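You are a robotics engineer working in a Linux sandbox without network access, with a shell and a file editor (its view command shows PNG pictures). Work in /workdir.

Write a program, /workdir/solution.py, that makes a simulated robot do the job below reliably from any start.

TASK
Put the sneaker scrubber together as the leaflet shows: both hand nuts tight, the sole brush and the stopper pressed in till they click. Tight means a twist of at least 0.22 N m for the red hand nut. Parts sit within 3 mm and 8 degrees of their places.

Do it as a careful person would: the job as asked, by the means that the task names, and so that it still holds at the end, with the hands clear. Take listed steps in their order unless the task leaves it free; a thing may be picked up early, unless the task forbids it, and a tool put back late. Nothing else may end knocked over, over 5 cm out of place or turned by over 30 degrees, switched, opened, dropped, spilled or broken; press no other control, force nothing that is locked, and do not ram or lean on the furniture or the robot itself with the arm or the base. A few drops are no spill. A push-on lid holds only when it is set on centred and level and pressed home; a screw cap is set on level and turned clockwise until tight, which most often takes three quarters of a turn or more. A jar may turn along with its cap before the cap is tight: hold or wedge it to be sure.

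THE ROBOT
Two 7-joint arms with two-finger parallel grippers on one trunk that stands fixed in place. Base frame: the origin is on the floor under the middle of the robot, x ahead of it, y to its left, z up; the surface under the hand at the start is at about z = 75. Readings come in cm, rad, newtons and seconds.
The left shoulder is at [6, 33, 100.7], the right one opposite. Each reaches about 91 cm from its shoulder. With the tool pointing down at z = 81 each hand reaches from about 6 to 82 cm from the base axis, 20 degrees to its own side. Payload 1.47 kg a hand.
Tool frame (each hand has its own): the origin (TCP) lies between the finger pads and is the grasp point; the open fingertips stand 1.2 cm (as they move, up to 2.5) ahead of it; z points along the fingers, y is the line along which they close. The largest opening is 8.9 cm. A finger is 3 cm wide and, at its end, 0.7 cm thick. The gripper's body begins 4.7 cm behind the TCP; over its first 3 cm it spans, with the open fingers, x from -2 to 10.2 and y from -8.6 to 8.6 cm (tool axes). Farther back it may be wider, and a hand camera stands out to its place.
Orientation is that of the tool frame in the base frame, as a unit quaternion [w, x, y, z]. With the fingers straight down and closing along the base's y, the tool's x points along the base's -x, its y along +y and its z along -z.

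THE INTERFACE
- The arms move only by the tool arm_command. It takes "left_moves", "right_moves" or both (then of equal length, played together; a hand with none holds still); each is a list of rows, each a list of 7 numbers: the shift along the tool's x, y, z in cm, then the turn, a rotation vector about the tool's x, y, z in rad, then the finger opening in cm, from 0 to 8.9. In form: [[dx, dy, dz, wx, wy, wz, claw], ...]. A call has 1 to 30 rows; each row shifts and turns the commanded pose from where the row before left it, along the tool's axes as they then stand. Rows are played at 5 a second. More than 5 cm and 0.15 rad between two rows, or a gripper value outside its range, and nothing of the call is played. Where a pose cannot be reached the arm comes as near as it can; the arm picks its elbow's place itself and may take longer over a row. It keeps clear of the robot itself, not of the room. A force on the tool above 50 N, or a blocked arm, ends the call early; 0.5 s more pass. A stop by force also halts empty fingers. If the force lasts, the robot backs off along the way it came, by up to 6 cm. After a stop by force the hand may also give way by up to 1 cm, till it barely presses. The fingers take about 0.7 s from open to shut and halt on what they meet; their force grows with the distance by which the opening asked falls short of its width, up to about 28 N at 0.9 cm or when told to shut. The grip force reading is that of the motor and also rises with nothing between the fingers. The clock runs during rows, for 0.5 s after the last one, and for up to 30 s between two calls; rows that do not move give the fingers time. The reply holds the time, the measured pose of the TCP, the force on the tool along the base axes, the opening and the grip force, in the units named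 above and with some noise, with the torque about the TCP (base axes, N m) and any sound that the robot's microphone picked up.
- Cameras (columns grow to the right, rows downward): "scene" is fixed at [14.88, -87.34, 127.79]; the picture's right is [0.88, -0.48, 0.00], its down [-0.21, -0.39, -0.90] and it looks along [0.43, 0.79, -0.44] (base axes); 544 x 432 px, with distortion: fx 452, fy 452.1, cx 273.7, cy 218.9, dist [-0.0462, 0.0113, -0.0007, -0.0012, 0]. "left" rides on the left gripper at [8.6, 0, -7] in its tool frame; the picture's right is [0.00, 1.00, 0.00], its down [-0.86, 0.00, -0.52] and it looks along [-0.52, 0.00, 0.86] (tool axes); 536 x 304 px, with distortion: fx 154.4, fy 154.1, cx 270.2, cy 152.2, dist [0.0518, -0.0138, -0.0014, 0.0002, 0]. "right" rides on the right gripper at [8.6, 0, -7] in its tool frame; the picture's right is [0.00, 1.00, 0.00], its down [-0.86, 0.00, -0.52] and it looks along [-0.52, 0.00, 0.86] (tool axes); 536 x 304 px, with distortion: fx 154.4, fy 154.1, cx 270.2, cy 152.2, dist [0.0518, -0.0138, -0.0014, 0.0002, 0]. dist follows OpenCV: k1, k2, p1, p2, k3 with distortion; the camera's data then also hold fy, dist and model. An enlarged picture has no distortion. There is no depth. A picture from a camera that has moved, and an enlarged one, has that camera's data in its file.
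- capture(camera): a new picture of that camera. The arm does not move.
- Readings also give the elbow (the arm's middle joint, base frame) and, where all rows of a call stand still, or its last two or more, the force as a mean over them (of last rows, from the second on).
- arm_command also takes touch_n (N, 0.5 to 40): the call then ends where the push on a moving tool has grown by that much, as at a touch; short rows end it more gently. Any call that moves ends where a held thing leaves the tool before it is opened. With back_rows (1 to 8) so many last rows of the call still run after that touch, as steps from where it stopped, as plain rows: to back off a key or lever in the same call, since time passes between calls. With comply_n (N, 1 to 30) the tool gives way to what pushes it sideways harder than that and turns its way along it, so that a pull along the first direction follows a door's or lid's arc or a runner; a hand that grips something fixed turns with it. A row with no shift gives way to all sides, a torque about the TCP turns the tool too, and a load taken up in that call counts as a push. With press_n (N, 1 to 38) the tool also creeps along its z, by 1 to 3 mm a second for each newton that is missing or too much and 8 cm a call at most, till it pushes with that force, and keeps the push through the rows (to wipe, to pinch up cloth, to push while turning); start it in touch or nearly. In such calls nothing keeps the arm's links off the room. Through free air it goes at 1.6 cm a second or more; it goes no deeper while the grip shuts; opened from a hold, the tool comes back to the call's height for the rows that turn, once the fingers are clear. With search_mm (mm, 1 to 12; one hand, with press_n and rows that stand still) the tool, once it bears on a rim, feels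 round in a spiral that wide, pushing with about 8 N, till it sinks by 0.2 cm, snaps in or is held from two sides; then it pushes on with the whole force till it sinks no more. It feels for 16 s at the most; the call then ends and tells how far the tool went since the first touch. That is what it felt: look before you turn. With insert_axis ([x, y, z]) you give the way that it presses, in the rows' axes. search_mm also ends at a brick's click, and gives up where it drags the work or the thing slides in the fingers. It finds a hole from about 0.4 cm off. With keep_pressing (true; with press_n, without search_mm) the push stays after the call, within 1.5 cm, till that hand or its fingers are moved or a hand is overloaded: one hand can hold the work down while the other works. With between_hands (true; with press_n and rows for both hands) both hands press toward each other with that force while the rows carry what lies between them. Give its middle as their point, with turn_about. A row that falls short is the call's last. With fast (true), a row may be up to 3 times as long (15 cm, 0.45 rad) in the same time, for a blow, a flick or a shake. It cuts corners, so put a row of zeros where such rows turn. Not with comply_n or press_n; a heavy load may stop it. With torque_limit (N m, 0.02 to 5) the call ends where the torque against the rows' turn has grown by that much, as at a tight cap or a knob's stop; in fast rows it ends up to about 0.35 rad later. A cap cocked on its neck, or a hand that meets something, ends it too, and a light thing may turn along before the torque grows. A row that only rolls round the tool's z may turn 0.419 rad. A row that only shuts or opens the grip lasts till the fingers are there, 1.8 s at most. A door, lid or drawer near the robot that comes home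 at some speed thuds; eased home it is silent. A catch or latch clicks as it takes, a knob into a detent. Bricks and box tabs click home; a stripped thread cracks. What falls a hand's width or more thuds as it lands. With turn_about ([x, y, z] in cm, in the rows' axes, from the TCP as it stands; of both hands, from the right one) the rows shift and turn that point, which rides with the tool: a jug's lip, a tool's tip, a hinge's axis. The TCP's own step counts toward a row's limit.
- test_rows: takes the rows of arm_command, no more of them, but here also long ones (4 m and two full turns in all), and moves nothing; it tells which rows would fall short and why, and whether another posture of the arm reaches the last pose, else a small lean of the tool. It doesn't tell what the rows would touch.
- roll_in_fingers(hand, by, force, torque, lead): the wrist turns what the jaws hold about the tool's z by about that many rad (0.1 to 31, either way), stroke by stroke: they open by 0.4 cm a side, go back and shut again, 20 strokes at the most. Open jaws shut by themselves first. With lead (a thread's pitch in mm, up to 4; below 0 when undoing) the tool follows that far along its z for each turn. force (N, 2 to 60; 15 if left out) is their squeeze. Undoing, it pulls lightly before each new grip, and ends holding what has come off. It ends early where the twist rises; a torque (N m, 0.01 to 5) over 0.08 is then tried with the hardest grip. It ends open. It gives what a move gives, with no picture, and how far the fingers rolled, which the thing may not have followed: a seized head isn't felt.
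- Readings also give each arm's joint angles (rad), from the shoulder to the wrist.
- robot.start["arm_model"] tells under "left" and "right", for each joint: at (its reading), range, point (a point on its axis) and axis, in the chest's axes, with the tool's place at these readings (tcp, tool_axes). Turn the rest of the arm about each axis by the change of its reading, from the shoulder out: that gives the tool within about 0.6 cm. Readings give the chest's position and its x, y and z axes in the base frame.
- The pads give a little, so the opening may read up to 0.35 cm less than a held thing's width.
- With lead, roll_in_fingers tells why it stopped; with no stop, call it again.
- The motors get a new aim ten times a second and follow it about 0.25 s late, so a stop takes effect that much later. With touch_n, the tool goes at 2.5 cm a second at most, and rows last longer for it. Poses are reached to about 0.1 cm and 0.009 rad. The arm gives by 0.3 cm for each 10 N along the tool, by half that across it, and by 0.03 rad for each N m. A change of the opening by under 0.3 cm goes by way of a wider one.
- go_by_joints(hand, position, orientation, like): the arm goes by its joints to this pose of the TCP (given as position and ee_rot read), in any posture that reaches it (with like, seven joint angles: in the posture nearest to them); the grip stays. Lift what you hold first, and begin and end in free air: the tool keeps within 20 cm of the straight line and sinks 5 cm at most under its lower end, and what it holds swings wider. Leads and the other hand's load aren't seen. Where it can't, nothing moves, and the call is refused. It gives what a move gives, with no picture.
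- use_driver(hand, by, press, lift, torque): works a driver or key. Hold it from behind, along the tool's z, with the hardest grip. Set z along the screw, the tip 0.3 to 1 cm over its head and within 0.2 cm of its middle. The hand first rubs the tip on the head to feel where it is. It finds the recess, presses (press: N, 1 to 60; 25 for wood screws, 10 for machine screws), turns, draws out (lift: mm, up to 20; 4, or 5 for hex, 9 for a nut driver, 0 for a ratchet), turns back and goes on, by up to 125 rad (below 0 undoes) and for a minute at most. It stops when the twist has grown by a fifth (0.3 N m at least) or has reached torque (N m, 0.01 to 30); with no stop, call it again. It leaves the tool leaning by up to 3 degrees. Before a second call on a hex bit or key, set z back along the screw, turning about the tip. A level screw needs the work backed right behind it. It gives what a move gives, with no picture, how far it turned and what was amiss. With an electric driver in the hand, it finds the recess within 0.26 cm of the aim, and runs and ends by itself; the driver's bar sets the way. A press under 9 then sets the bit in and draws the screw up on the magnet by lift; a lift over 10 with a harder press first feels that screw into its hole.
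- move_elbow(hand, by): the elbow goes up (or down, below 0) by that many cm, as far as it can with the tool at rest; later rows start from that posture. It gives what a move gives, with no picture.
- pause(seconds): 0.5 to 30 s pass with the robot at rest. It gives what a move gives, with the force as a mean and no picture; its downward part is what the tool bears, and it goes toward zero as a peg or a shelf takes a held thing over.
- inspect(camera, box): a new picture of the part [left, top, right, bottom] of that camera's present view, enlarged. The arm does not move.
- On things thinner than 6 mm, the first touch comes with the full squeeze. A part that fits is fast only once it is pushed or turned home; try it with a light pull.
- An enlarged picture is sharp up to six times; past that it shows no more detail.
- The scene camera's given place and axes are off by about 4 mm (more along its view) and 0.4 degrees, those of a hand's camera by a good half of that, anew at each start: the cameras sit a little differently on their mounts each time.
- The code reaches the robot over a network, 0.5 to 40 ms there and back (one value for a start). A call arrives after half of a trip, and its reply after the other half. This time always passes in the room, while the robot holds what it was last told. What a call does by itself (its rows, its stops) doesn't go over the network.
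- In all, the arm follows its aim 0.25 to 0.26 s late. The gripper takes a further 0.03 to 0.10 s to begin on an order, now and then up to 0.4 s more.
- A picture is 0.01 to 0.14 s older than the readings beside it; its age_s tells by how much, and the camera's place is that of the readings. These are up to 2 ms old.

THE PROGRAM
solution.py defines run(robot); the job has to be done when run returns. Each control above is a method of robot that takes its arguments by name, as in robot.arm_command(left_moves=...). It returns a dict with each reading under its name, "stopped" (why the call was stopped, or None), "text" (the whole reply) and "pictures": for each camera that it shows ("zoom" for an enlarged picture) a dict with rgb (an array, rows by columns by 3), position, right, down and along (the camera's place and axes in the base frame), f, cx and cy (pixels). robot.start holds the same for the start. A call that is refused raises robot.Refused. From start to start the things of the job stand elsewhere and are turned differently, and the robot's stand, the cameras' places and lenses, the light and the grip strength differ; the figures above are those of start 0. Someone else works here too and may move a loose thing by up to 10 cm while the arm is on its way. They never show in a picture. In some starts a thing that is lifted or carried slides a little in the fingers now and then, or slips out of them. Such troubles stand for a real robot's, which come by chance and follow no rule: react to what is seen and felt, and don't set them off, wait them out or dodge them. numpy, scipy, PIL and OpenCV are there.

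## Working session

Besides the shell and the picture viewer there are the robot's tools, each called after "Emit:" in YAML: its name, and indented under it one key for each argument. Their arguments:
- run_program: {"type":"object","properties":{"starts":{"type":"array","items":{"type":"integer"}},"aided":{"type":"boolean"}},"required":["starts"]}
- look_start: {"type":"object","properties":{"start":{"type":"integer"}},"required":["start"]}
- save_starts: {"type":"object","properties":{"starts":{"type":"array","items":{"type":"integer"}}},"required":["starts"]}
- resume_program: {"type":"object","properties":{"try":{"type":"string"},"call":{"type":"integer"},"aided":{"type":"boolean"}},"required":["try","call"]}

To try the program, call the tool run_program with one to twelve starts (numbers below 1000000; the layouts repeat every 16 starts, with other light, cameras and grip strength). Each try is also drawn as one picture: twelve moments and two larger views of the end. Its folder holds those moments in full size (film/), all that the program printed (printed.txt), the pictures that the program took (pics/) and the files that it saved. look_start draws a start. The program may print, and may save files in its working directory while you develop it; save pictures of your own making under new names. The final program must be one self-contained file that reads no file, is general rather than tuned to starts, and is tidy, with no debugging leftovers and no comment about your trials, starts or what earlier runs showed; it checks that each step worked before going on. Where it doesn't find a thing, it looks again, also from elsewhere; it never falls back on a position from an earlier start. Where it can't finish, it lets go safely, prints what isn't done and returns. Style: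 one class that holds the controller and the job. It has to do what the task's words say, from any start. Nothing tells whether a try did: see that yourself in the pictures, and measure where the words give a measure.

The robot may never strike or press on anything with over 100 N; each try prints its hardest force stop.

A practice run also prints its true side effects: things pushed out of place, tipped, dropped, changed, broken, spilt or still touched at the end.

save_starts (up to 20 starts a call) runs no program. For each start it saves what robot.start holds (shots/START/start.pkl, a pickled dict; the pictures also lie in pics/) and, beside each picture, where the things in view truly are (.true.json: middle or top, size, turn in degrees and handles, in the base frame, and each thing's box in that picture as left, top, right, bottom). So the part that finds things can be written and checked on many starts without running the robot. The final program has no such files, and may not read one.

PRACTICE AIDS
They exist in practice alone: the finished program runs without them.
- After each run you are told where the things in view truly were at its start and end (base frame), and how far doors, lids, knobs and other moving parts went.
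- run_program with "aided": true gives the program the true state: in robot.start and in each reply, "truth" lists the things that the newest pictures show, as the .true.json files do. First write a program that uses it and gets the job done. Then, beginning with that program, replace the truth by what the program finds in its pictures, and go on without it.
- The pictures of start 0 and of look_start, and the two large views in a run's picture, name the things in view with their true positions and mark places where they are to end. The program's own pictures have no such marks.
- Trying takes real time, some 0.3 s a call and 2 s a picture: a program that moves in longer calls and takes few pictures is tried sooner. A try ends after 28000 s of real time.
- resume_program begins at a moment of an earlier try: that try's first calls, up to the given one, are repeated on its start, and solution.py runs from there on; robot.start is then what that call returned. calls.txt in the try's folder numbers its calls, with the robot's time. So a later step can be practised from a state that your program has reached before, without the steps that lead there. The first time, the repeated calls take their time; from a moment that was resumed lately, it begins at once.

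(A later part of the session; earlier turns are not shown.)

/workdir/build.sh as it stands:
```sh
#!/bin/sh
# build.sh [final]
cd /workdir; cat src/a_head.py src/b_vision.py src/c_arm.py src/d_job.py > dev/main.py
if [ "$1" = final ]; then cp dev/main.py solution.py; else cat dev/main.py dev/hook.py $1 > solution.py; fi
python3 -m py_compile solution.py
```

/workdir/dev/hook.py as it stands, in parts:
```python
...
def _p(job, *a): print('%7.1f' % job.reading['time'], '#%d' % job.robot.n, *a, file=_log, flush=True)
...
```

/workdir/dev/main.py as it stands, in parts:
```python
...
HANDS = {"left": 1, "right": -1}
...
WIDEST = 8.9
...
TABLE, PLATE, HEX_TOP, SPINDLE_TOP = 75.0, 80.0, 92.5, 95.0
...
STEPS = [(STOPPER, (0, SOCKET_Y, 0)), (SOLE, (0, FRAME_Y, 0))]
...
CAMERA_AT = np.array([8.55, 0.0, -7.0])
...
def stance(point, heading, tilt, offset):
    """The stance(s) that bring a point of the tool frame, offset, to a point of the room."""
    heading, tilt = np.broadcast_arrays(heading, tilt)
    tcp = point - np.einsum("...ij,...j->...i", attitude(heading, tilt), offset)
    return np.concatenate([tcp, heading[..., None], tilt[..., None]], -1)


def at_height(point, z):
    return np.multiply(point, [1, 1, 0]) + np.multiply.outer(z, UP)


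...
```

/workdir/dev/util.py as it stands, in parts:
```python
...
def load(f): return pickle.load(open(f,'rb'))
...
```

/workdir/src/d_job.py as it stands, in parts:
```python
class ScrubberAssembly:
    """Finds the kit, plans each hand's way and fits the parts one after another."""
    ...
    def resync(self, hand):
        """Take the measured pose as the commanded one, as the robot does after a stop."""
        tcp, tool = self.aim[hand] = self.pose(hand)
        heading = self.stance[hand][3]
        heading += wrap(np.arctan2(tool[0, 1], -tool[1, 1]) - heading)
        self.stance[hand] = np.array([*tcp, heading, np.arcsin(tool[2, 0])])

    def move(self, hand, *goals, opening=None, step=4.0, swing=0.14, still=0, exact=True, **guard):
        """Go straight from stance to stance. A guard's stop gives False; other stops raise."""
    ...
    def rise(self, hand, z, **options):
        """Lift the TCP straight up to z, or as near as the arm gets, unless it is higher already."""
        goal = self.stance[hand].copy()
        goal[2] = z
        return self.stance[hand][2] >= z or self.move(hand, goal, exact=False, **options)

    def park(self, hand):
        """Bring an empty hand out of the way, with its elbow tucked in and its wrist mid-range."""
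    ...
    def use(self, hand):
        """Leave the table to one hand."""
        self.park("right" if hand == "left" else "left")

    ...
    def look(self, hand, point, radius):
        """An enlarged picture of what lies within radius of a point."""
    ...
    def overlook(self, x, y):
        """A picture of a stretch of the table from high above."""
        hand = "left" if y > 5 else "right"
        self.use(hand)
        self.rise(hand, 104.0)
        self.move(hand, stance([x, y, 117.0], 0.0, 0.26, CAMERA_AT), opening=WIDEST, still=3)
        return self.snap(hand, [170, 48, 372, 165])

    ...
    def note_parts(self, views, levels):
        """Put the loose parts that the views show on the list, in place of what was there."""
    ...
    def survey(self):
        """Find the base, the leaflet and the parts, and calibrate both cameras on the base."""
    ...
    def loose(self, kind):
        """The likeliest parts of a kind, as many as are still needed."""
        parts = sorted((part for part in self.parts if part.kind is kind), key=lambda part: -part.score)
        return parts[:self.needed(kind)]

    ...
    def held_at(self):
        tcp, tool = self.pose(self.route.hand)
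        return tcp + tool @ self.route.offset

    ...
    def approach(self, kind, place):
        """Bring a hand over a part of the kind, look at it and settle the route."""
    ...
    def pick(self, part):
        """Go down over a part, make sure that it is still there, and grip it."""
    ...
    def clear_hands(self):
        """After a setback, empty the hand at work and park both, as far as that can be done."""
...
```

View /workdir/m1.png

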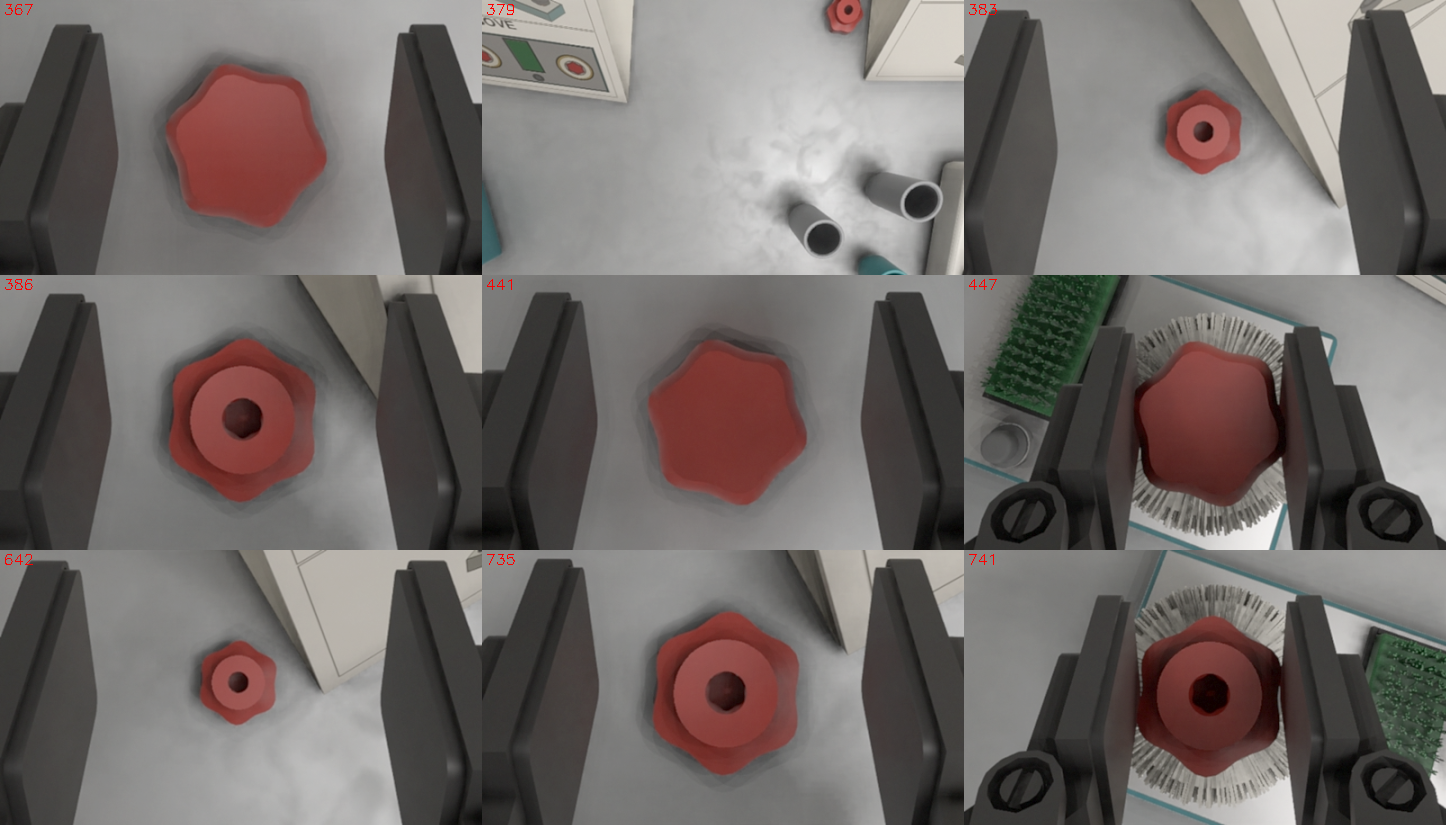

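```bash
cd /workdir; grep -H "left the tool" runs/*/printed.txt | cut -c1-130; python3 - <<'E'
import pickle,json,glob
v=pickle.load(open('runs/018_start33/v0386.pkl','rb'))
print(v['truth'])
print(open(glob.glob('shots/0/pics/*scene.true.json')[0]).read()[:1500])
E
cat dev/util.py; ls dev
```

```text
runs/014_start20/printed.txt:yellow brush: stopped in row 9 (left hand): the held thing left the tool; the commanded pose is now t
runs/014_start20/printed.txt:yellow brush: stopped in row 9 (left hand): the held thing left the tool; the commanded pose is now t
runs/014_start23/printed.txt:black brush: stopped in row 9 (left hand): the held thing left the tool; the commanded pose is now th
runs/014_start23/printed.txt:yellow brush: stopped in row 7 (left hand): the held thing left the tool; the commanded pose is now t
runs/014_start30/printed.txt:steel ring: stopped in row 8 (right hand): the held thing left the tool; the commanded pose is now th
runs/017_start19/printed.txt:black brush: stopped in row 7 (right hand): the held thing left the tool; the commanded pose is now t
runs/018_start26/printed.txt:steel ring: stopped in row 8 (right hand): the held thing left the tool; the commanded pose is now th
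runs/018_start31/printed.txt:white brush: stopped in row 8 (left hand): the held thing left the tool; the commanded pose is now th
runs/018_start31/printed.txt:white brush: stopped in row 9 (left hand): the held thing left the tool; the commanded pose is now th
runs/018_start33/printed.txt:yellow brush: stopped in row 12 (left hand): the held thing left the tool; the commanded pose is now 
runs/018_start33/printed.txt:hand nut: stopped in row 13 (right hand): the held thing left the tool; the commanded pose is now the
runs/018_start37/printed.txt:white brush: stopped in row 7 (right hand): the held thing left the tool; the commanded pose is now t
[{'name': 'scrubber base', 'centre': [67.6, -1.1, 85.0], 'size': [29.0, 13.0, 20.0], 'yaw': -84.0, 'tilt': 0, 'foot_top_z': [75.0, 95.0]}, {'name': 'orange splash ring', 'centre': [68.5, -10.2, 80.9], 'size': [4.8, 4.8, 1.0], 'yaw': 35.0, 'tilt': 0, 'foot_top_z': [80.4, 81.4]}, {'name': 'orange splash ring', 'centre': [66.7, 8.1, 80.9], 'size': [4.8, 4.8, 1.0], 'yaw': 37.0, 'tilt': 0, 'foot_top_z': [80.4, 81.4]}, {'name': 'black brush', 'centre': [66.7, 8.1, 83.0], 'size': [8.4, 8.4, 3.2], 'yaw': -85.0, 'tilt': 0, 'foot_top_z': [81.4, 84.6]}, {'name': 'black brush', 'centre': [68.5, -10.2, 83.0], 'size': [8.4, 8.4, 3.2], 'yaw': -86.0, 'tilt': 0, 'foot_top_z': [81.4, 84.6]}, {'name': 'yellow brush', 'centre': [68.5, -10.2, 86.2], 'size': [7.8, 7.8, 3.2], 'yaw': -84.0, 'tilt': 0, 'foot_top_z': [84.6, 87.8]}, {'name': 'yellow brush', 'centre': [66.7, 8.1, 86.2], 'size': [7.8, 7.8, 3.2], 'yaw': -25.0, 'tilt': 0, 'foot_top_z': [84.6, 87.8]}, {'name': 'blue spacer', 'centre': [66.7, 8.1, 88.7], 'size': [2.8, 2.8, 1.8], 'yaw': -25.0, 'tilt': 0, 'foot_top_z': [87.8, 89.6]}, {'name': 'blue spacer', 'centre': [68.5, -10.2, 88.7], 'size':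 [2.8, 2.8, 1.8], 'yaw': -85.0, 'tilt': 0, 'foot_top_z': [87.8, 89.6]}, {'name': 'white brush', 'centre': [66.7, 8.1, 91.2], 'size': [7.2, 7.2, 3.2], 'yaw': -145.0, 'tilt': 0, 'foot_top_z': [89.6, 92.8]}, {'name': 'white brush', 'centre': [68.5, -10.2, 91.2], 'size': [7.2, 7.2, 3.2], 'yaw': -86.0, 'tilt': 0, 'foot_top_z': [89.6, 92.8]}, {'name': 'steel clamp ring', 'centre': [68.5, -10.1, 93.2], 'size': [4.0, 4.0, 0.8], 'yaw': 34.0, 'tilt': 0, 'foot_top_z': [92.8, 93.6]}, {'name': 'steel clamp ring', 'centre': [66.6, 8.0, 93.2], 'size': [4.0, 4.0, 0.8], 'yaw': 37.0, 'tilt': 0, 'foot_top_z': [92.8, 93.6]}, {'name': 'red hand nut', 'centre': [49.3, 11.8, 76.2], 'size': [3.4, 3.4, 2.4], 'yaw': 39.0, 'tilt': 0, 'foot_top_z': [75.0, 77.4]}, {'name': 'red hand nut', 'centre': [87.7, -54.1, 76.2], 'size': [3.4, 3.4, 2.4], 'yaw': 172.0, 'tilt': 180, 'foot_top_z': [75.0, 77.4]}, {'name': 'green sole brush', 'centre': [69.0, -0.9, 81.5], 'size': [4.0, 8.0, 3.0], 'yaw': -85.0, 'tilt': 0, 'foot_top_z': [80.0, 83.0]}]
{"time_s": 0.0, "things": [{"name": "scrubber base", "centre": [69.9, -5.7, 85.0], "size": [29.0, 13.0, 20.0], "yaw": -95.0, "tilt": 0, "foot_top_z": [75.0, 95.0], "box": [265, 143, 367, 264]}, {"name": "orange splash ring", "centre": [42.6, -16.0, 75.5], "size": [4.8, 4.8, 1.0], "yaw": 163.0, "tilt": 0, "foot_top_z": [75.0, 76.0], "box": [212, 273, 237, 291]}, {"name": "orange splash ring", "centre": [76.4, 18.5, 75.5], "size": [4.8, 4.8, 1.0], "yaw": -110.0, "tilt": 0, "foot_top_z": [75.0, 76.0], "box": [276, 188, 293, 195]}, {"name": "black brush", "centre": [63.4, 21.0, 76.6], "size": [8.4, 8.4, 3.2], "yaw": -91.0, "tilt": 0, "foot_top_z": [75.0, 78.2], "box": [226, 186, 256, 205]}, {"name": "black brush", "centre": [70.4, -45.1, 76.6], "size": [8.4, 8.4, 3.2], "yaw":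 -89.0, "tilt": 0, "foot_top_z": [75.0, 78.2], "box": [408, 301, 457, 338]}, {"name": "yellow brush", "centre": [46.5, -41.5, 76.6], "size": [7.8, 7.8, 3.2], "yaw": 170.0, "tilt": 0, "foot_top_z": [75.0, 78.2], "box": [284, 332, 333, 374]}, {"name": "yellow brush", "centre": [47.7, 35.5, 76.6], "size": [7.8, 7.8, 3.2], "yaw": -61.0, "tilt": 0, "foot_top_z": [75.0, 78.2], "box": [158, 179, 185, 197]}, {"name": "blue spacer", "centre": [44.9, -5.6, 75.9], "size": [2.8, 2.8, 1.8], "yaw": -98.0, "tilt": 0, "foot_top_z": [75.0, 76.8], "box": [209, 248, 222, 260]}, {"name": "blue spacer", "centre": [74.8, -25.4, 75.9], "size": [2.8, 2.8, 1.8], "yaw": -158.0, "tilt": 0, "foot_top_z": [75.0, 76.8], "box": [372, 255, 
import sys,pickle,numpy as np,cv2
sys.path.insert(0,'/workdir/dev')
from lib0 import *
np.set_printoptions(precision=3,suppress=True,linewidth=160)
def load(f): return pickle.load(open(f,'rb'))
def rect(c,o,ex,ey,xr,yr,s,grid=1,gain=1.):
    xs=np.arange(xr[0],xr[1],1/s);ys=np.arange(yr[0],yr[1],1/s)
    P=np.asarray(o,float)+xs[None,:,None]*np.asarray(ex,float)+ys[:,None,None]*np.asarray(ey,float)
    uv=proj(c,P).astype(np.float32)
    im=cv2.remap(c['rgb'][...,::-1].copy(),uv[...,0],uv[...,1],cv2.INTER_CUBIC)
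    im=np.clip(im*gain,0,255).astype(np.uint8)
    if grid:
        ov=im.copy()
        for x in np.arange(np.ceil(xr[0]/grid)*grid,xr[1],grid):
            u=int(round((x-xr[0])*s)); cv2.line(ov,(u,0),(u,im.shape[0]),(0,255,255)); cv2.putText(im,f'{x:g}',(u+1,10),0,.38,(0,0,255));cv2.putText(ov,f'{x:g}',(u+1,10),0,.38,(0,0,255))
        for y in np.arange(np.ceil(yr[0]/grid)*grid,yr[1],grid):
            v=int(round((y-yr[0])*s)); cv2.line(ov,(0,v),(im.shape[1],v),(0,255,255)); cv2.putText(im,f'{y:g}',(0,v-2),0,.38,(0,0,255));cv2.putText(ov,f'{y:g}',(0,v-2),0,.38,(0,0,255))
        im=cv2.addWeighted(im,.75,ov,.25,0)
    return im
def tile(ims,cols):
    h=max(i.shape[0] for i in ims);w=max(i.shape[1] for i in ims)
    W=np.zeros((h*((len(ims)+cols-1)//cols),w*cols,3),np.uint8)
    for k,i in enumerate(ims):
        if i.ndim==2: i=np.dstack([i]*3)
        W[h*(k//cols):h*(k//cols)+i.shape[0],w*(k%cols):w*(k%cols)+i.shape[1]]=i
    return W
cal.py
cal_inc.py
e1.py
e2.py
e3.py
e4.py
e5.py
e6.py
e7.py
e8.py
ed.py
hook.py
kin.py
lib0.py
main.py
moved.py
rescore.py
show.py
stats.py
tp.py
tv.py
tw.py
util.py
why.py
why2.py
wr.py
x_wrist.py
```

```bash
cd /workdir; cat > dev/x_drop.py <<'E'

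def run(robot):
    job = ScrubberAssembly(robot); R = job.robot
    rng = np.random.default_rng(int(1000 * abs(robot.start["left_position"][0])))
    for hand in HANDS: job.rise(hand, 111.0)
    for hand in HANDS: job.park(hand)
    job.survey()
    def truth(kind):
        return [(t['centre'], t['tilt'], t['yaw']) for t in R.truth if kind.name.split()[0] in t['name'] and kind.name.split()[-1] in t['name']]
    order = [STEPS[i] for i in (0, 0, 1, 1, 14, 15, 14, 8, 9, 8, 4, 5, 6, 7, 10, 11, 12, 13, 2, 3)]
    for kind, place in order:
        try:
            for hand in HANDS: job.park(hand)
            job.route = None
            if not job.loose(kind): continue
            job.pick(job.approach(kind, place))
            r = job.route; k = rng.integers(6, 14)
            real = R.r.arm_command
            class Fake:
                def __getattr__(s, n): return getattr(robot, n)
                def arm_command(s, **kw):
                    rows = kw[r.hand + '_moves'][:k + 1]
                    for row in rows[-2:]: row[6] = min(8.9, kind.width + 1.5)
                    return real(**{r.hand + '_moves': rows})
            R.r = Fake()
            try: job.move(r.hand, r.over, r.above, step=3)
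            finally: R.r = robot
            job.resync(r.hand); job.opening[r.hand] = 8
            at = job.held_at()
            for hand in HANDS: job.park(hand)
            v = job.overlook(*np.clip(at[:2], (36, -42), (76, 30)))
            job.note_parts([v], [TABLE, PLATE])
            _p(job, 'DROP', kind.name, 'row', k, 'from', r.source, 'at', at, truth(kind))
            bad = [t for t in R.truth if t['tilt'] > 5 and not (t['tilt'] > 175 and ('ring' in t['name'] or 'spacer' in t['name']))]
            job.parts = [p for p in job.parts if not any(np.linalg.norm(p.at[:2] - t['centre'][:2]) < 1.5 for t in bad)]
        except (RuntimeError, robot.Refused) as e:
            job.clear_hands()
    seen = {}
    for x, y in [(58, 30), (75, 30), (40, 30), (58, -40), (40, -40), (40, -3), (58, -3), (75, -3), (75, -40)]:
        job.overlook(x, y); _p(job, 'TILE', x, y)
        for t in R.truth: seen[t['name'], round(t['centre'][0]), round(t['centre'][1])] = t
    for t in seen.values():
        if t['tilt'] > 5:
            print(t['name'], t['centre'], t['tilt'])
            c = np.array(t['centre']); hand = 'left' if c[1] > 5 else 'right'
            if c[2] < 70: continue
            try:
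                job.use(hand)
                job.move(hand, stance(at_height(c, 111.0), 0.0, 0.6, CAMERA_AT), opening=WIDEST, still=3, exact=False)
                job.look(hand, c, 6); _p(job, 'CLOSE', t)
            except (RuntimeError, robot.Refused) as e: pass
E
./build.sh dev/x_drop.py
```

```text
(no output)
```

Emit:
run_program:
  starts: [0,1,2,4,7,10]
  aided: true

```text
start 0: the program ran to its end; ended at 525 s after 341 calls; force stops 0; side effects: scrub washer was dropped, not set down; scrub washer was dropped, not set down; sole block was dropped, not set down; scrub stiff was dropped, not set down; picture: runs/019_start0/film.png
truly, at the start (base frame, cm): scrubber base middle [69.9, -5.7, 85.0], turned -95.0 degrees; orange splash ring middle [42.6, -16.0, 75.5], turned 163.0 degrees; orange splash ring middle [76.4, 18.5, 75.5], turned -110.0 degrees; black brush middle [63.4, 21.0, 76.6], turned -91.0 degrees; black brush middle [70.4, -45.1, 76.6], turned -89.0 degrees; yellow brush middle [46.5, -41.5, 76.6], turned 170.0 degrees; yellow brush middle [47.7, 35.5, 76.6], turned -61.0 degrees; blue spacer middle [44.9, -5.6, 75.9], turned -98.0 degrees; blue spacer middle [74.8, -25.4, 75.9], turned -158.0 degrees; white brush middle [47.4, 21.6, 76.6], turned -160.0 degrees; white brush middle [64.6, -32.5, 76.6], turned -94.0 degrees; steel clamp ring middle [47.4, -25.0, 75.4], turned -125.0 degrees; steel clamp ring middle [72.3, 28.8, 75.4], turned -160.0 degrees; red hand nut middle [46.7, 7.2, 76.2], turned 43.0 degrees; red hand nut middle [81.6, -22.0, 76.2], turned 17.0 degrees; green sole brush middle [51.6, -13.7, 76.5], turned -21.0 degrees
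truly, at the end (base frame, cm): scrubber base middle [69.9, -5.7, 85.0], turned -95.0 degrees; orange splash ring middle [41.7, -30.6, 75.5], turned 177.0 degrees; orange splash ring middle [83.8, 16.0, 77.3], turned -69.0 degrees; black brush middle [68.4, 14.0, 76.6], turned -100.0 degrees; black brush middle [76.3, -48.9, 76.6], turned -90.0 degrees; yellow brush middle [48.1, -51.9, 76.6], turned 176.0 degrees; yellow brush middle [47.6, 35.4, 76.6], turned -63.0 degrees; blue spacer middle [44.7, -3.0, 75.9], turned -111.0 degrees; blue spacer middle [90.3, -33.5, 75.9], turned -148.0 degrees; white brush middle [58.4, 12.8, 76.6], turned 179.0 degrees; white brush middle [85.4, -51.5, 76.6], turned -37.0 degrees; steel clamp ring middle [60.0, -20.4, 75.4], turned 54.0 degrees; steel clamp ring middle [72.2, 29.2, 75.4], turned -159.0 degrees; red hand nut middle [48.4, 26.6, 76.6], turned -163.0 degrees; red hand nut middle [105.3, -30.2, 76.7], turned 75.0 degrees; green sole brush middle [48.3, -11.4, 76.5], turned -19.0 degrees
orange splash ring [83.8, 16.0, 77.3] 124
steel clamp ring [60.0, -20.4, 75.4] 180
red hand nut [48.4, 26.6, 76.6] 90
red hand nut [105.3, -30.2, 76.7] 90

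start 1: the program ran to its end; ended at 507 s after 327 calls; force stops 0; side effects: scrub washer was dropped, not set down; scrub stiff was dropped, not set down; sole block was dropped, not set down; scrub stiff was dropped, not set down; picture: runs/019_start1/film.png
truly, at the start (base frame, cm): scrubber base middle [67.6, -1.1, 85.0], turned -84.0 degrees; orange splash ring middle [54.5, -16.4, 75.5], turned 44.0 degrees; orange splash ring middle [84.0, 19.9, 75.5], turned 64.0 degrees; black brush middle [59.4, 23.1, 76.6], turned -54.0 degrees; black brush middle [51.6, -38.7, 76.6], turned -149.0 degrees; yellow brush middle [48.5, -26.3, 76.6], turned -88.0 degrees; yellow brush middle [58.9, 40.6, 76.6], turned 34.0 degrees; blue spacer middle [55.3, 8.4, 75.9], turned -16.0 degrees; blue spacer middle [78.8, -39.7, 75.9], turned -115.0 degrees; white brush middle [44.6, 21.5, 76.6], turned -150.0 degrees; white brush middle [68.0, -24.8, 76.6], turned -94.0 degrees; steel clamp ring middle [55.1, -5.9, 75.4], turned 44.0 degrees; steel clamp ring middle [85.0, 33.7, 75.4], turned 53.0 degrees; red hand nut middle [49.3, 11.8, 76.2], turned 39.0 degrees; red hand nut middle [72.7, -33.7, 76.2], turned -67.0 degrees; green sole brush middle [45.9, 1.2, 76.5], turned -68.0 degrees
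truly, at the end (base frame, cm): scrubber base middle [67.6, -1.1, 85.0], turned -84.0 degrees; orange splash ring middle [52.1, -16.0, 75.5], turned 55.0 degrees; orange splash ring middle [81.7, 18.7, 75.5], turned 73.0 degrees; black brush middle [60.2, 34.9, 76.6], turned -9.0 degrees; black brush middle [47.7, -35.5, 76.6], turned 3.0 degrees; yellow brush middle [54.9, -22.5, 76.6], turned -62.0 degrees; yellow brush middle [64.0, 22.7, 76.6], turned 73.0 degrees; blue spacer middle [53.9, 17.4, 76.4], turned 177.0 degrees; blue spacer middle [76.9, -29.3, 75.9], turned -133.0 degrees; white brush middle [49.0, 18.9, 76.6], turned -139.0 degrees; white brush middle [72.1, -35.2, 76.6], turned 88.0 degrees; steel clamp ring middle [55.1, -5.9, 75.4], turned 44.0 degrees; steel clamp ring middle [77.7, 24.5, 75.4], turned 41.0 degrees; red hand nut middle [63.7, 7.0, 81.2], turned 51.0 degrees; red hand nut middle [79.0, -23.5, 76.7], turned 91.0 degrees; green sole brush middle [50.8, -3.7, 77.0], turned 111.0 degrees
black brush [60.2, 34.9, 76.6] 180
black brush [47.7, -35.5, 76.6] 180
blue spacer [53.9, 17.4, 76.4] 90
red hand nut [79.0, -23.5, 76.7] 90
green sole brush [50.8, -3.7, 77.0] 90

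start 2: the program ran to its end; ended at 483 s after 316 calls; force stops 0; side effects: scrub nut on the floor; sole block was dropped, not set down; scrub washer was dropped, not set down; scrub stiff was dropped, not set down; scrub washer was dropped, not set down; picture: runs/019_start2/film.png
truly, at the start (base frame, cm): scrubber base middle [66.3, -7.2, 85.0], turned -93.0 degrees; orange splash ring middle [54.7, 7.6, 75.5], turned -103.0 degrees; orange splash ring middle [59.3, 38.8, 75.5], turned -178.0 degrees; black brush middle [59.4, 22.5, 76.6], turned -111.0 degrees; black brush middle [55.0, -29.3, 76.6], turned 11.0 degrees; yellow brush middle [39.0, -16.1, 76.6], turned 95.0 degrees; yellow brush middle [45.7, 41.1, 76.6], turned 79.0 degrees; blue spacer middle [37.2, 19.6, 75.9], turned -134.0 degrees; blue spacer middle [73.1, -29.1, 75.9], turned -45.0 degrees; white brush middle [45.9, 22.3, 76.6], turned -80.0 degrees; white brush middle [42.5, -38.0, 76.6], turned -11.0 degrees; steel clamp ring middle [50.1, -5.9, 75.4], turned -24.0 degrees; steel clamp ring middle [72.0, 32.5, 75.4], turned 120.0 degrees; red hand nut middle [41.5, 30.7, 76.2], turned -6.0 degrees; red hand nut middle [55.0, -19.3, 76.2], turned -105.0 degrees; green sole brush middle [42.4, 5.8, 76.5], turned 68.0 degrees
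truly, at the end (base frame, cm): scrubber base middle [66.3, -7.2, 85.0], turned -93.0 degrees; orange splash ring middle [55.5, 4.6, 75.5], turned -112.0 degrees; orange splash ring middle [58.4, 35.4, 75.5], turned 176.0 degrees; black brush middle [65.4, 15.6, 76.6], turned -111.0 degrees; black brush middle [54.9, -29.1, 76.6], turned 14.0 degrees; yellow brush middle [36.1, -30.7, 76.6], turned 93.0 degrees; yellow brush middle [51.0, 34.0, 76.6], turned 20.0 degrees; blue spacer middle [43.8, 16.7, 75.9], turned -130.0 degrees; blue spacer middle [67.4, -19.0, 80.9], turned -31.0 degrees; white brush middle [48.6, 18.0, 76.6], turned -86.0 degrees; white brush middle [49.8, -36.3, 76.6], turned -139.0 degrees; steel clamp ring middle [51.2, -4.5, 75.4], turned -18.0 degrees; steel clamp ring middle [71.7, 32.0, 75.4], turned 115.0 degrees; red hand nut middle [-149.9, 44.1, 1.2], turned -95.0 degrees; red hand nut middle [62.4, -17.7, 81.2], turned -106.0 degrees; green sole brush middle [44.6, 5.4, 76.5], turned 57.0 degrees
yellow brush [51.0, 34.0, 76.6] 180
white brush [49.8, -36.3, 76.6] 180
red hand nut [-149.9, 44.1, 1.2] 180

start 4: the program ran to its end; ended at 468 s after 304 calls; force stops 0; side effects: scrub soft on the floor; scrub washer was dropped, not set down; scrub washer was dropped, not set down; scrub stiff was dropped, not set down; sole block was dropped, not set down; picture: runs/019_start4/film.png
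truly, at the start (base frame, cm): scrubber base middle [55.0, 1.1, 85.0], turned -98.0 degrees; orange splash ring middle [31.8, -13.3, 75.5], turned 0.0 degrees; orange splash ring middle [60.3, 22.4, 75.5], turned -173.0 degrees; black brush middle [52.7, 33.7, 76.6], turned -28.0 degrees; black brush middle [46.0, -34.5, 76.6], turned -113.0 degrees; yellow brush middle [62.5, -23.6, 76.6], turned 96.0 degrees; yellow brush middle [79.3, 25.8, 76.6], turned -76.0 degrees; blue spacer middle [67.9, -0.4, 75.9], turned 148.0 degrees; blue spacer middle [60.4, -44.1, 75.9], turned 25.0 degrees; white brush middle [32.8, 27.9, 76.6], turned 16.0 degrees; white brush middle [50.1, -23.3, 76.6], turned -107.0 degrees; steel clamp ring middle [39.6, -20.6, 75.4], turned -2.0 degrees; steel clamp ring middle [36.2, 16.9, 75.4], turned 97.0 degrees; red hand nut middle [42.7, 12.0, 76.2], turned -157.0 degrees; red hand nut middle [70.3, -34.5, 76.2], turned 62.0 degrees; green sole brush middle [38.8, 3.4, 76.5], turned -41.0 degrees
truly, at the end (base frame, cm): scrubber base middle [55.0, 1.1, 85.0], turned -98.0 degrees; orange splash ring middle [41.8, -10.2, 75.5], turned 7.0 degrees; orange splash ring middle [61.0, 31.9, 75.5], turned 143.0 degrees; black brush middle [52.6, 33.6, 76.6], turned -34.0 degrees; black brush middle [46.4, -33.3, 76.6], turned -118.0 degrees; yellow brush middle [59.8, -22.2, 76.6], turned 21.0 degrees; yellow brush middle [79.2, 25.7, 76.6], turned -79.0 degrees; blue spacer middle [71.4, -1.3, 76.4], turned -87.0 degrees; blue spacer middle [60.1, -44.7, 75.9], turned 20.0 degrees; white brush middle [1.0, 43.9, 1.6], turned 169.0 degrees; white brush middle [49.9, -23.5, 76.6], turned -108.0 degrees; steel clamp ring middle [44.3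, -17.3, 75.4], turned 16.0 degrees; steel clamp ring middle [36.3, 16.9, 75.4], turned 100.0 degrees; red hand nut middle [34.9, 33.2, 76.7], turned 125.0 degrees; red hand nut middle [57.3, -46.6, 76.2], turned 153.0 degrees; green sole brush middle [18.0, -5.0, 6.1], turned 10.0 degrees
blue spacer [71.4, -1.3, 76.4] 90
white brush [1.0, 43.9, 1.6] 180
red hand nut [34.9, 33.2, 76.7] 90
red hand nut [57.3, -46.6, 76.2] 180
green sole brush [18.0, -5.0, 6.1] 180

start 7: the program ran to its end; ended at 476 s after 310 calls; force stops 0; side effects: scrub medium on the floor; picture: runs/019_start7/film.png
truly, at the start (base frame, cm): scrubber base middle [48.5, -9.2, 85.0], turned -88.0 degrees; orange splash ring middle [31.5, -13.0, 75.5], turned 36.0 degrees; orange splash ring middle [72.6, 21.2, 75.5], turned 116.0 degrees; black brush middle [48.1, 15.7, 76.6], turned -92.0 degrees; black brush middle [33.2, -43.7, 76.6], turned 132.0 degrees; yellow brush middle [34.3, -24.9, 76.6], turned -57.0 degrees; yellow brush middle [40.0, 27.4, 76.6], turned -96.0 degrees; blue spacer middle [61.6, -7.3, 75.9], turned -19.0 degrees; blue spacer middle [61.9, -41.8, 75.9], turned 21.0 degrees; white brush middle [34.4, 9.7, 76.6], turned -83.0 degrees; white brush middle [50.9, -35.1, 76.6], turned 163.0 degrees; steel clamp ring middle [50.4, -47.1, 75.4], turned -94.0 degrees; steel clamp ring middle [53.0, 25.0, 75.4], turned -112.0 degrees; red hand nut middle [56.7, 13.0, 76.2], turned -45.0 degrees; red hand nut middle [62.4, -25.6, 76.2], turned -77.0 degrees; green sole brush middle [30.7, -3.1, 76.5], turned 54.0 degrees
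truly, at the end (base frame, cm): scrubber base middle [48.5, -9.2, 85.0], turned -88.0 degrees; orange splash ring middle [31.4, -13.0, 75.5], turned 37.0 degrees; orange splash ring middle [64.6, 15.3, 77.4], turned 101.0 degrees; black brush middle [48.1, 15.7, 76.6], turned -92.0 degrees; black brush middle [45.3, -39.2, 77.5], turned 104.0 degrees; yellow brush middle [34.3, -25.0, 76.6], turned -53.0 degrees; yellow brush middle [23.2, 32.7, 1.6], turned -102.0 degrees; blue spacer middle [60.3, -7.3, 76.4], turned -88.0 degrees; blue spacer middle [47.0, -27.2, 75.9], turned -44.0 degrees; white brush middle [34.6, 10.0, 76.6], turned -87.0 degrees; white brush middle [51.7, -35.2, 76.6], turned 164.0 degrees; steel clamp ring middle [56.6, -53.0, 75.4], turned -94.0 degrees; steel clamp ring middle [51.5, 26.7, 75.4], turned -122.0 degrees; red hand nut middle [50.1, 3.3, 81.2], turned -68.0 degrees; red hand nut middle [62.8, -13.7, 76.2], turned -5.0 degrees; green sole brush middle [36.6, -2.5, 76.5], turned 71.0 degrees
orange splash ring [64.6, 15.3, 77.4] 90
black brush [45.3, -39.2, 77.5] 15
yellow brush [23.2, 32.7, 1.6] 180
blue spacer [60.3, -7.3, 76.4] 90
blue spacer [47.0, -27.2, 75.9] 180
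red hand nut [62.8, -13.7, 76.2] 180

start 10: the program ran to its end; ended at 456 s after 304 calls; force stops 0; side effects: scrub stiff was dropped, not set down; scrub stiff was dropped, not set down; scrub washer was dropped, not set down; scrub washer was dropped, not set down; picture: runs/019_start10/film.png
truly, at the start (base frame, cm): scrubber base middle [67.7, -5.7, 85.0], turned 92.0 degrees; orange splash ring middle [50.4, -20.3, 75.5], turned 175.0 degrees; orange splash ring middle [80.6, 21.0, 75.5], turned 156.0 degrees; black brush middle [57.2, 16.2, 76.6], turned -70.0 degrees; black brush middle [54.7, -41.0, 76.6], turned 162.0 degrees; yellow brush middle [41.8, -42.2, 76.6], turned 25.0 degrees; yellow brush middle [53.5, 31.0, 76.6], turned -151.0 degrees; blue spacer middle [40.5, 0.8, 75.9], turned -97.0 degrees; blue spacer middle [70.8, -44.4, 75.9], turned -46.0 degrees; white brush middle [42.4, 20.1, 76.6], turned -84.0 degrees; white brush middle [60.1, -29.1, 76.6], turned -104.0 degrees; steel clamp ring middle [48.0, -13.3, 75.4], turned -55.0 degrees; steel clamp ring middle [63.3, 27.2, 75.4], turned 108.0 degrees; red hand nut middle [36.7, 6.8, 76.2], turned 0.0 degrees; red hand nut middle [50.9, -28.9, 76.2], turned 28.0 degrees; green sole brush middle [52.6, 0.4, 76.5], turned 104.0 degrees
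truly, at the end (base frame, cm): scrubber base middle [67.7, -5.7, 85.0], turned 92.0 degrees; orange splash ring middle [48.6, -20.4, 75.5], turned 175.0 degrees; orange splash ring middle [78.9, 17.9, 75.5], turned 163.0 degrees; black brush middle [47.4, 19.3, 76.9], turned 108.0 degrees; black brush middle [48.4, -50.6, 76.6], turned 167.0 degrees; yellow brush middle [45.8, -44.8, 76.9], turned 43.0 degrees; yellow brush middle [58.5, 21.2, 76.6], turned -174.0 degrees; blue spacer middle [59.6, -10.7, 75.9], turned -101.0 degrees; blue spacer middle [70.5, -45.2, 76.4], turned -16.0 degrees; white brush middle [41.5, 20.1, 76.6], turned -87.0 degrees; white brush middle [66.7, -39.5, 76.6], turned 171.0 degrees; steel clamp ring middle [47.8, -13.4, 75.4], turned -52.0 degrees; steel clamp ring middle [72.3, 12.1, 75.4], turned 113.0 degrees; red hand nut middle [12.7, 18.2, 5.8], turned 137.0 degrees; red hand nut middle [53.9, -34.7, 76.2], turned -63.0 degrees; green sole brush middle [49.5, 8.7, 76.5], turned 100.0 degrees
orange splash ring [78.9, 17.9, 75.5] 180
black brush [47.4, 19.3, 76.9] 168
yellow brush [45.8, -44.8, 76.9] 168
blue spacer [59.6, -10.7, 75.9] 180
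blue spacer [70.5, -45.2, 76.4] 90
white brush [66.7, -39.5, 76.6] 180
red hand nut [12.7, 18.2, 5.8] 180
red hand nut [53.9, -34.7, 76.2] 180
```

```bash
cd /workdir; cat dev/stats.py; python3 -m dev.stats runs/014_start2[03] runs/014_start30 runs/017* runs/018* | cut -c1-260; grep -n -B3 -A1 "left the tool'" runs/018_start31/log.txt runs/014_start20/log.txt | cut -c1-170
```

```text
import sys,re,glob,collections,numpy as np
np.set_printoptions(precision=2,suppress=True,linewidth=200)
S=collections.defaultdict(list);T=collections.defaultdict(list)
for d in sys.argv[1:]:
    n=0
    for l in open(d+'/log.txt'):
        if ' route ' in l: kind=re.search(r'route (.*) (left|right)',l).group(1)
        m=re.search(r'#(\d+)\s+spot (.*?) \[(.*?)\] (.*)',l)
        if m:
            z=float(m.group(3).split()[2]);k=m.group(2)
            ph='table' if z==75 else 'hand' if z>95.2 or (k in('stopper','sole brush') and z>81) else 'seat'
            r=re.match(r'\[(.*?)\] yaw (\S+) score (\S+)',m.group(4))
            S[ph,k].append((float(r.group(3)),np.hypot(*map(float,r.group(1).split()[:2])),d[5:8]+d[14:]+':'+m.group(1)) if r else (0,0,d[5:8]+d[14:]+':'+m.group(1)))
        m=re.search(r'(thread|press) \[(.*?)\]',l)
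        if m: T[kind].append(float(m.group(2).split()[2]))
for k in sorted(S):
    a=sorted(S[k]);print(k,len(a),'med %.2f'%np.median([x[0] for x in a]),'low',[(x[0],x[2]) for x in a[:3]],'off',np.sort([x[1] for x in a])[-3:])
for k in T: print(k,np.percentile(T[k],[0,10,50,90,100]))
('hand', 'black brush') 28 med 0.47 low [(0.41, '01430:137'), (0.43, '01728:174'), (0.43, '01826:160')] off [0.12 0.13 0.16]
('hand', 'blue spacer') 26 med 0.52 low [(0.43, '01836:246'), (0.43, '01728:262'), (0.49, '01430:221')] off [0.1  0.13 0.14]
('hand', 'hand nut') 27 med 0.85 low [(0.37, '01423:393'), (0.41, '01430:363'), (0.42, '01423:481')] off [0.23 0.23 0.27]
('hand', 'orange ring') 28 med 0.56 low [(0.39, '01831:94'), (0.42, '01826:116'), (0.51, '01430:95')] off [0.13 0.16 0.19]
('hand', 'sole brush') 14 med 0.69 low [(0.54, '01829:74'), (0.61, '01730:74'), (0.65, '01837:75')] off [0.23 0.28 0.32]
('hand', 'steel ring') 26 med 0.39 low [(0.32, '01719:352'), (0.34, '01833:329'), (0.35, '01831:370')] off [0.11 0.11 0.16]
('hand', 'stopper') 14 med 0.41 low [(0.25, '01837:55'), (0.35, '01722:55'), (0.35, '01833:55')] off [0.13 0.15 0.35]
('hand', 'white brush') 26 med 0.39 low [(0.32, '01722:291'), (0.33, '01719:309'), (0.34, '01719:287')] off [0.14 0.15 0.2 ]
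('hand', 'yellow brush') 28 med 0.50 low [(0.45, '01728:218'), (0.45, '01722:203'), (0.46, '01836:180')] off [0.12 0.12 0.15]
('seat', 'black brush') 28 med 0.43 low [(0.37, '01837:145'), (0.37, '01826:167'), (0.38, '01719:184')] off [0.09 0.11 0.12]
('seat', 'blue spacer') 26 med 0.47 low [(0.42, '01728:269'), (0.45, '01730:248'), (0.45, '01829:232')] off [0.07 0.08 0.08]
('seat', 'hand nut') 24 med 0.94 low [(0.9, '01423:399'), (0.91, '01423:487'), (0.92, '01722:363')] off [0.13 0.13 0.14]
('seat', 'orange ring') 28 med 0.46 low [(0.34, '01719:101'), (0.36, '01833:100'), (0.37, '01824:101')] off [0.11 0.13 0.15]
('seat', 'sole brush') 3 med 0.91 low [(0.89, '01420:80'), (0.91, '01430:81'), (0.96, '01423:81')] off [0.06 0.08 0.15]
('seat', 'steel ring') 26 med 0.43 low [(0.36, '01719:359'), (0.39, '01423:379'), (0.41, '01831:377')] off [0.08 0.09 0.11]
('seat', 'stopper') 3 med 0.61 low [(0.56, '01430:61'), (0.61, '01423:60'), (0.63, '01420:60')] off [0.06 0.08 0.1 ]
('seat', 'white brush') 26 med 0.58 low [(0.55, '01826:299'), (0.56, '01722:276'), (0.56, '01722:298')] off [0.1  0.11 0.13]
('seat', 'yellow brush') 28 med 0.49 low [(0.44, '01829:188'), (0.46, '01722:188'), (0.46, '01836:187')] off [0.08 0.08 0.08]
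('table', 'black brush') 60 med 0.56 low [(0.43, '01824:154'), (0.45, '01831:154'), (0.45, '01728:146')] off [0.16 0.16 0.17]
('table', 'blue spacer') 60 med 0.62 low [(0, '01423:250'), (0.52, '01728:234'), (0.53, '01728:256')] off [0.16 0.17 0.19]
('table', 'hand nut') 62 med 0.93 low [(0.85, '01423:385'), (0.85, '01423:473'), (0.88, '01423:388')] off [0.32 0.32 0.33]
('table', 'orange ring') 58 med 0.67 low [(0.58, '01722:109'), (0.59, '01824:110'), (0.61, '01836:86')] off [0.16 0.17 0.2 ]
('table', 'sole brush') 28 med 0.95 low [(0.89, '01719:69'), (0.91, '01831:68'), (0.92, '01824:68')] off [0.21 0.24 0.24]
('table', 'steel ring') 56 med 0.55 low [(0.48, '01722:307'), (0.48, '01719:346'), (0.5, '01831:342')] off [0.15 0.17 0.18]
('table', 'stopper') 28 med 0.57 low [(0.47, '01423:49'), (0.48, '01831:49'), (0.5, '01719:49')] off [0.14 0.15 0.2 ]
('table', 'white brush') 58 med 0.65 low [(0.56, '01837:303'), (0.58, '01423:327'), (0.58, '01719:303')] off [0.17 0.17 0.21]
('table', 'yellow brush') 66 med 0.63 low [(0.56, '01836:174'), (0.57, '01824:198'), (0.57, '01831:198')] off [0.15 0.16 0.17]
stopper [79.97 80.05 80.09 80.1  80.12]
sole brush [79.96 79.98 80.01 80.03 80.03]
orange ring [82.36 82.42 82.46 82.56 82.62]
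black brush [81.36 81.37 81.39 81.41 81.54]
yellow brush [84.51 84.57 84.6  84.62 84.63]
blue spacer [87.76 87.77 87.8  87.82 87.99]
white brush [89.56 89.58 89.6  89.62 89.69]
steel ring [92.77 92.78 92.79 92.81 92.82]
hand nut [94.23 94.28 94.31 94.33 94.34]
runs/018_start31/log.txt-120-  453.7 #283   spot white brush [35.14 16.62 75.  ] [-0.19 -0.09  0.  ] yaw -13.1 score 0.64
runs/018_start31/log.txt-121-  453.7 #284 route white brush left cost 0.6 tilt/pick/put [45. 55. 38.] 
runs/018_start31/log.txt-122-  456.7 #286   spot white brush [34.95 16.53 75.  ] [ 0.04 -0.02  0.  ] yaw -12.3 score 0.62
runs/018_start31/log.txt:123:  461.4 #289    > arm_command ['stopped in row 8 (left hand): the held thing left the tool']
runs/018_start31/log.txt-124-  463.4 #289 !!! SETBACK in install stopped in row 8 (left hand): the held thing left the tool; the commanded pose is now the measured one [0
--
runs/018_start31/log.txt-129-  475.4 #300   spot white brush [35.24 15.96 75.  ] [ 0.   -0.07  0.  ] yaw -12.5 score 0.64
runs/018_start31/log.txt-130-  475.4 #301 route white brush left cost 0.6 tilt/pick/put [45. 50. 32.] 
runs/018_start31/log.txt-131-  478.4 #303   spot white brush [35.24 15.89 75.  ] [0.   0.05 0.  ] yaw -12.4 score 0.64
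runs/018_start31/log.txt:132:  483.3 #306    > arm_command ['stopped in row 9 (left hand): the held thing left the tool']
runs/018_start31/log.txt-133-  485.5 #306 !!! SETBACK in install stopped in row 9 (left hand): the held thing left the tool; the commanded pose is now the measured one [0
--
runs/014_start20/log.txt-80-  300.6 #191   spot yellow brush [79.32 25.79 75.  ] [-0.15 -0.07  0.  ] yaw -15.7 score 0.63
runs/014_start20/log.txt-81-  300.6 #192 route yellow brush left cost 0.7 tilt/pick/put [45.  0. 38.]
runs/014_start20/log.txt-82-  303.6 #194   spot yellow brush [79.17 25.71 75.  ] [0.12 0.08 0.  ] yaw -16.0 score 0.59
runs/014_start20/log.txt:83:  308.5 #197    > arm_command ['stopped in row 9 (left hand): the held thing left the tool']
runs/014_start20/log.txt-84-  310.7 #197 !!! SETBACK in install stopped in row 9 (left hand): the held thing left the tool; the commanded pose is now the measured one
--
runs/014_start20/log.txt-89-  323.6 #208   spot yellow brush [77.97 21.11 75.  ] [-0.06  0.03  0.  ] yaw -24.3 score 0.63
runs/014_start20/log.txt-90-  323.6 #209 route yellow brush left cost 0.1 tilt/pick/put [  45.  -50. -124.]
runs/014_start20/log.txt-91-  326.6 #211   spot yellow brush [77.92 21.14 75.  ] [ 0.07 -0.06  0.  ] yaw -25.0 score 0.58
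runs/014_start20/log.txt:92:  331.5 #214    > arm_command ['stopped in row 9 (left hand): the held thing left the tool']
runs/014_start20/log.txt-93-  333.7 #214 !!! SETBACK in install stopped in row 9 (left hand): the held thing left the tool; the commanded pose is now the measured one
```

```bash
cd /workdir; grep -h "CLOSE" /dev/null; for s in 0 1 2 4 7 10; do echo start $s; grep "CLOSE\|DROP stopper\|SETBACK" runs/019_start$s/log.txt | cut -c1-140; done
```

```text
start 0
   88.3 #56 DROP stopper row 6 from [ 47.03 -33.28  75.  ] at [ 50.03 -28.71  86.98] []
  510.0 #329 CLOSE {'name': 'orange splash ring', 'centre': [83.8, 16.0, 77.3], 'size': [4.8, 4.8, 1.0], 'yaw': -69.0, 'tilt': 124, 'foot_to
  516.0 #333 CLOSE {'name': 'steel clamp ring', 'centre': [60.0, -20.4, 75.4], 'size': [4.0, 4.0, 0.8], 'yaw': 54.0, 'tilt': 180, 'foot_top_
  519.6 #337 CLOSE {'name': 'red hand nut', 'centre': [48.4, 26.6, 76.6], 'size': [3.4, 3.4, 2.4], 'yaw': -163.0, 'tilt': 90, 'foot_top_z': 
  524.6 #341 CLOSE {'name': 'red hand nut', 'centre': [105.3, -30.2, 76.7], 'size': [3.4, 3.4, 2.4], 'yaw': 75.0, 'tilt': 90, 'foot_top_z': 
start 1
   91.8 #56 DROP stopper row 12 from [ 56.64 -24.68  75.  ] at [62.8  -1.4  87.21] []
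  491.1 #313 CLOSE {'name': 'black brush', 'centre': [60.2, 34.9, 76.6], 'size': [8.4, 8.4, 3.2], 'yaw': -9.0, 'tilt': 180, 'foot_top_z': [7
  494.8 #317 CLOSE {'name': 'black brush', 'centre': [47.7, -35.5, 76.6], 'size': [8.4, 8.4, 3.2], 'yaw': 3.0, 'tilt': 180, 'foot_top_z': [7
  498.8 #321 CLOSE {'name': 'blue spacer', 'centre': [53.9, 17.4, 76.4], 'size': [2.8, 2.8, 1.8], 'yaw': 177.0, 'tilt': 90, 'foot_top_z': [7
  503.6 #325 CLOSE {'name': 'red hand nut', 'centre': [79.0, -23.5, 76.7], 'size': [3.4, 3.4, 2.4], 'yaw': 91.0, 'tilt': 90, 'foot_top_z': [
  506.6 #327 CLOSE {'name': 'green sole brush', 'centre': [50.8, -3.7, 77.0], 'size': [4.0, 8.0, 3.0], 'yaw': 111.0, 'tilt': 90, 'foot_top_z
start 2
   90.3 #56 DROP stopper row 12 from [ 53.85 -11.76  75.  ] at [61.75 -7.13 87.08] []
  479.5 #312 CLOSE {'name': 'yellow brush', 'centre': [51.0, 34.0, 76.6], 'size': [7.8, 7.8, 3.2], 'yaw': 20.0, 'tilt': 180, 'foot_top_z': [
  483.2 #316 CLOSE {'name': 'white brush', 'centre': [49.8, -36.3, 76.6], 'size': [7.2, 7.2, 3.2], 'yaw': -139.0, 'tilt': 180, 'foot_top_z':
start 4
   92.6 #56 DROP stopper row 11 from [ 34.69 -33.57  75.  ] at [ 43.14 -14.56  86.92] []
  457.7 #296 CLOSE {'name': 'blue spacer', 'centre': [71.4, -1.3, 76.4], 'size': [2.8, 2.8, 1.8], 'yaw': -87.0, 'tilt': 90, 'foot_top_z': [7
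  463.2 #300 CLOSE {'name': 'red hand nut', 'centre': [34.9, 33.2, 76.7], 'size': [3.4, 3.4, 2.4], 'yaw': 125.0, 'tilt': 90, 'foot_top_z': [
  467.8 #304 CLOSE {'name': 'red hand nut', 'centre': [57.3, -46.6, 76.2], 'size': [3.4, 3.4, 2.4], 'yaw': 153.0, 'tilt': 180, 'foot_top_z':
start 7
   93.7 #55 DROP stopper row 12 from [32.44 17.79 75.  ] at [41.47 -3.8  87.09] []
  463.8 #300 CLOSE {'name': 'orange splash ring', 'centre': [64.6, 15.3, 77.4], 'size': [4.8, 4.8, 1.0], 'yaw': 101.0, 'tilt': 90, 'foot_top
  468.1 #304 CLOSE {'name': 'black brush', 'centre': [45.3, -39.2, 77.5], 'size': [8.4, 8.4, 3.2], 'yaw': 104.0, 'tilt': 15, 'foot_top_z': [
  471.0 #306 CLOSE {'name': 'blue spacer', 'centre': [60.3, -7.3, 76.4], 'size': [2.8, 2.8, 1.8], 'yaw': -88.0, 'tilt': 90, 'foot_top_z': [7
  473.4 #308 CLOSE {'name': 'blue spacer', 'centre': [47.0, -27.2, 75.9], 'size': [2.8, 2.8, 1.8], 'yaw': -44.0, 'tilt': 180, 'foot_top_z': 
  475.7 #310 CLOSE {'name': 'red hand nut', 'centre': [62.8, -13.7, 76.2], 'size': [3.4, 3.4, 2.4], 'yaw': -5.0, 'tilt': 180, 'foot_top_z': 
start 10
   89.3 #55 DROP stopper row 10 from [39.24 -6.45 75.  ] at [55.85 -6.13 86.99] []
  439.8 #290 CLOSE {'name': 'orange splash ring', 'centre': [78.9, 17.9, 75.5], 'size': [4.8, 4.8, 1.0], 'yaw': 163.0, 'tilt': 180, 'foot_to
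  442.5 #292 CLOSE {'name': 'black brush', 'centre': [47.4, 19.3, 76.9], 'size': [8.4, 8.4, 3.2], 'yaw': 108.0, 'tilt': 168, 'foot_top_z': [
  446.6 #296 CLOSE {'name': 'yellow brush', 'centre': [45.8, -44.8, 76.9], 'size': [7.8, 7.8, 3.2], 'yaw': 43.0, 'tilt': 168, 'foot_top_z': 
  449.7 #298 CLOSE {'name': 'blue spacer', 'centre': [59.6, -10.7, 75.9], 'size': [2.8, 2.8, 1.8], 'yaw': -101.0, 'tilt': 180, 'foot_top_z':
  452.9 #300 CLOSE {'name': 'blue spacer', 'centre': [70.5, -45.2, 76.4], 'size': [2.8, 2.8, 1.8], 'yaw': -16.0, 'tilt': 90, 'foot_top_z': [
  454.4 #302 CLOSE {'name': 'white brush', 'centre': [66.7, -39.5, 76.6], 'size': [7.2, 7.2, 3.2], 'yaw': 171.0, 'tilt': 180, 'foot_top_z': 
  456.3 #304 CLOSE {'name': 'red hand nut', 'centre': [53.9, -34.7, 76.2], 'size': [3.4, 3.4, 2.4], 'yaw': -63.0, 'tilt': 180, 'foot_top_z':
```

```bash
cd /workdir; python3 -m dev.show 019_start0 4 0.7 337 341 329 019_start1/:313 019_start1/:321 019_start1/:325 019_start1/:327 019_start2:312 019_start2:316 019_start4:296 019_start4:300 019_start7:300 019_start7:304 019_start10:292 019_start10:296 019_start10:300 2>&1 || true; cp m1.png m2.png;  python3 -m dev.show 019_start0 3 1 56 019_start1/:56 019_start2:56 019_start4:56 019_start7:55 019_start10:55
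```

```text
Traceback (most recent call last):
  File "/workdir/dev/show.py", line 8, in <module>
    v=load(f'{dd}/v{int(n):04d}.pkl');im=np.uint8(255*(v['rgb'][...,::-1]/255.)**.7);sc=float(sys.argv[3])
  File "/workdir/dev/util.py", line 5, in load
    def load(f): return pickle.load(open(f,'rb'))
                                    ~~~~^^^^^^^^
NotADirectoryError: [Errno 20] Not a directory: 'runs/019_start1/v0031.pkl/v0313.pkl'Traceback (most recent call last):
  File "<frozen runpy>", line 203, in _run_module_as_main
  File "<frozen runpy>", line 88, in _run_code
  File "/workdir/dev/show.py", line 8, in <module>
    v=load(f'{dd}/v{int(n):04d}.pkl');im=np.uint8(255*(v['rgb'][...,::-1]/255.)**.7);sc=float(sys.argv[3])
  File "/workdir/dev/util.py", line 5, in load
    def load(f): return pickle.load(open(f,'rb'))
                                    ~~~~^^^^^^^^
NotADirectoryError: [Errno 20] Not a directory: 'runs/019_start1/v0031.pkl/v0056.pkl'
```

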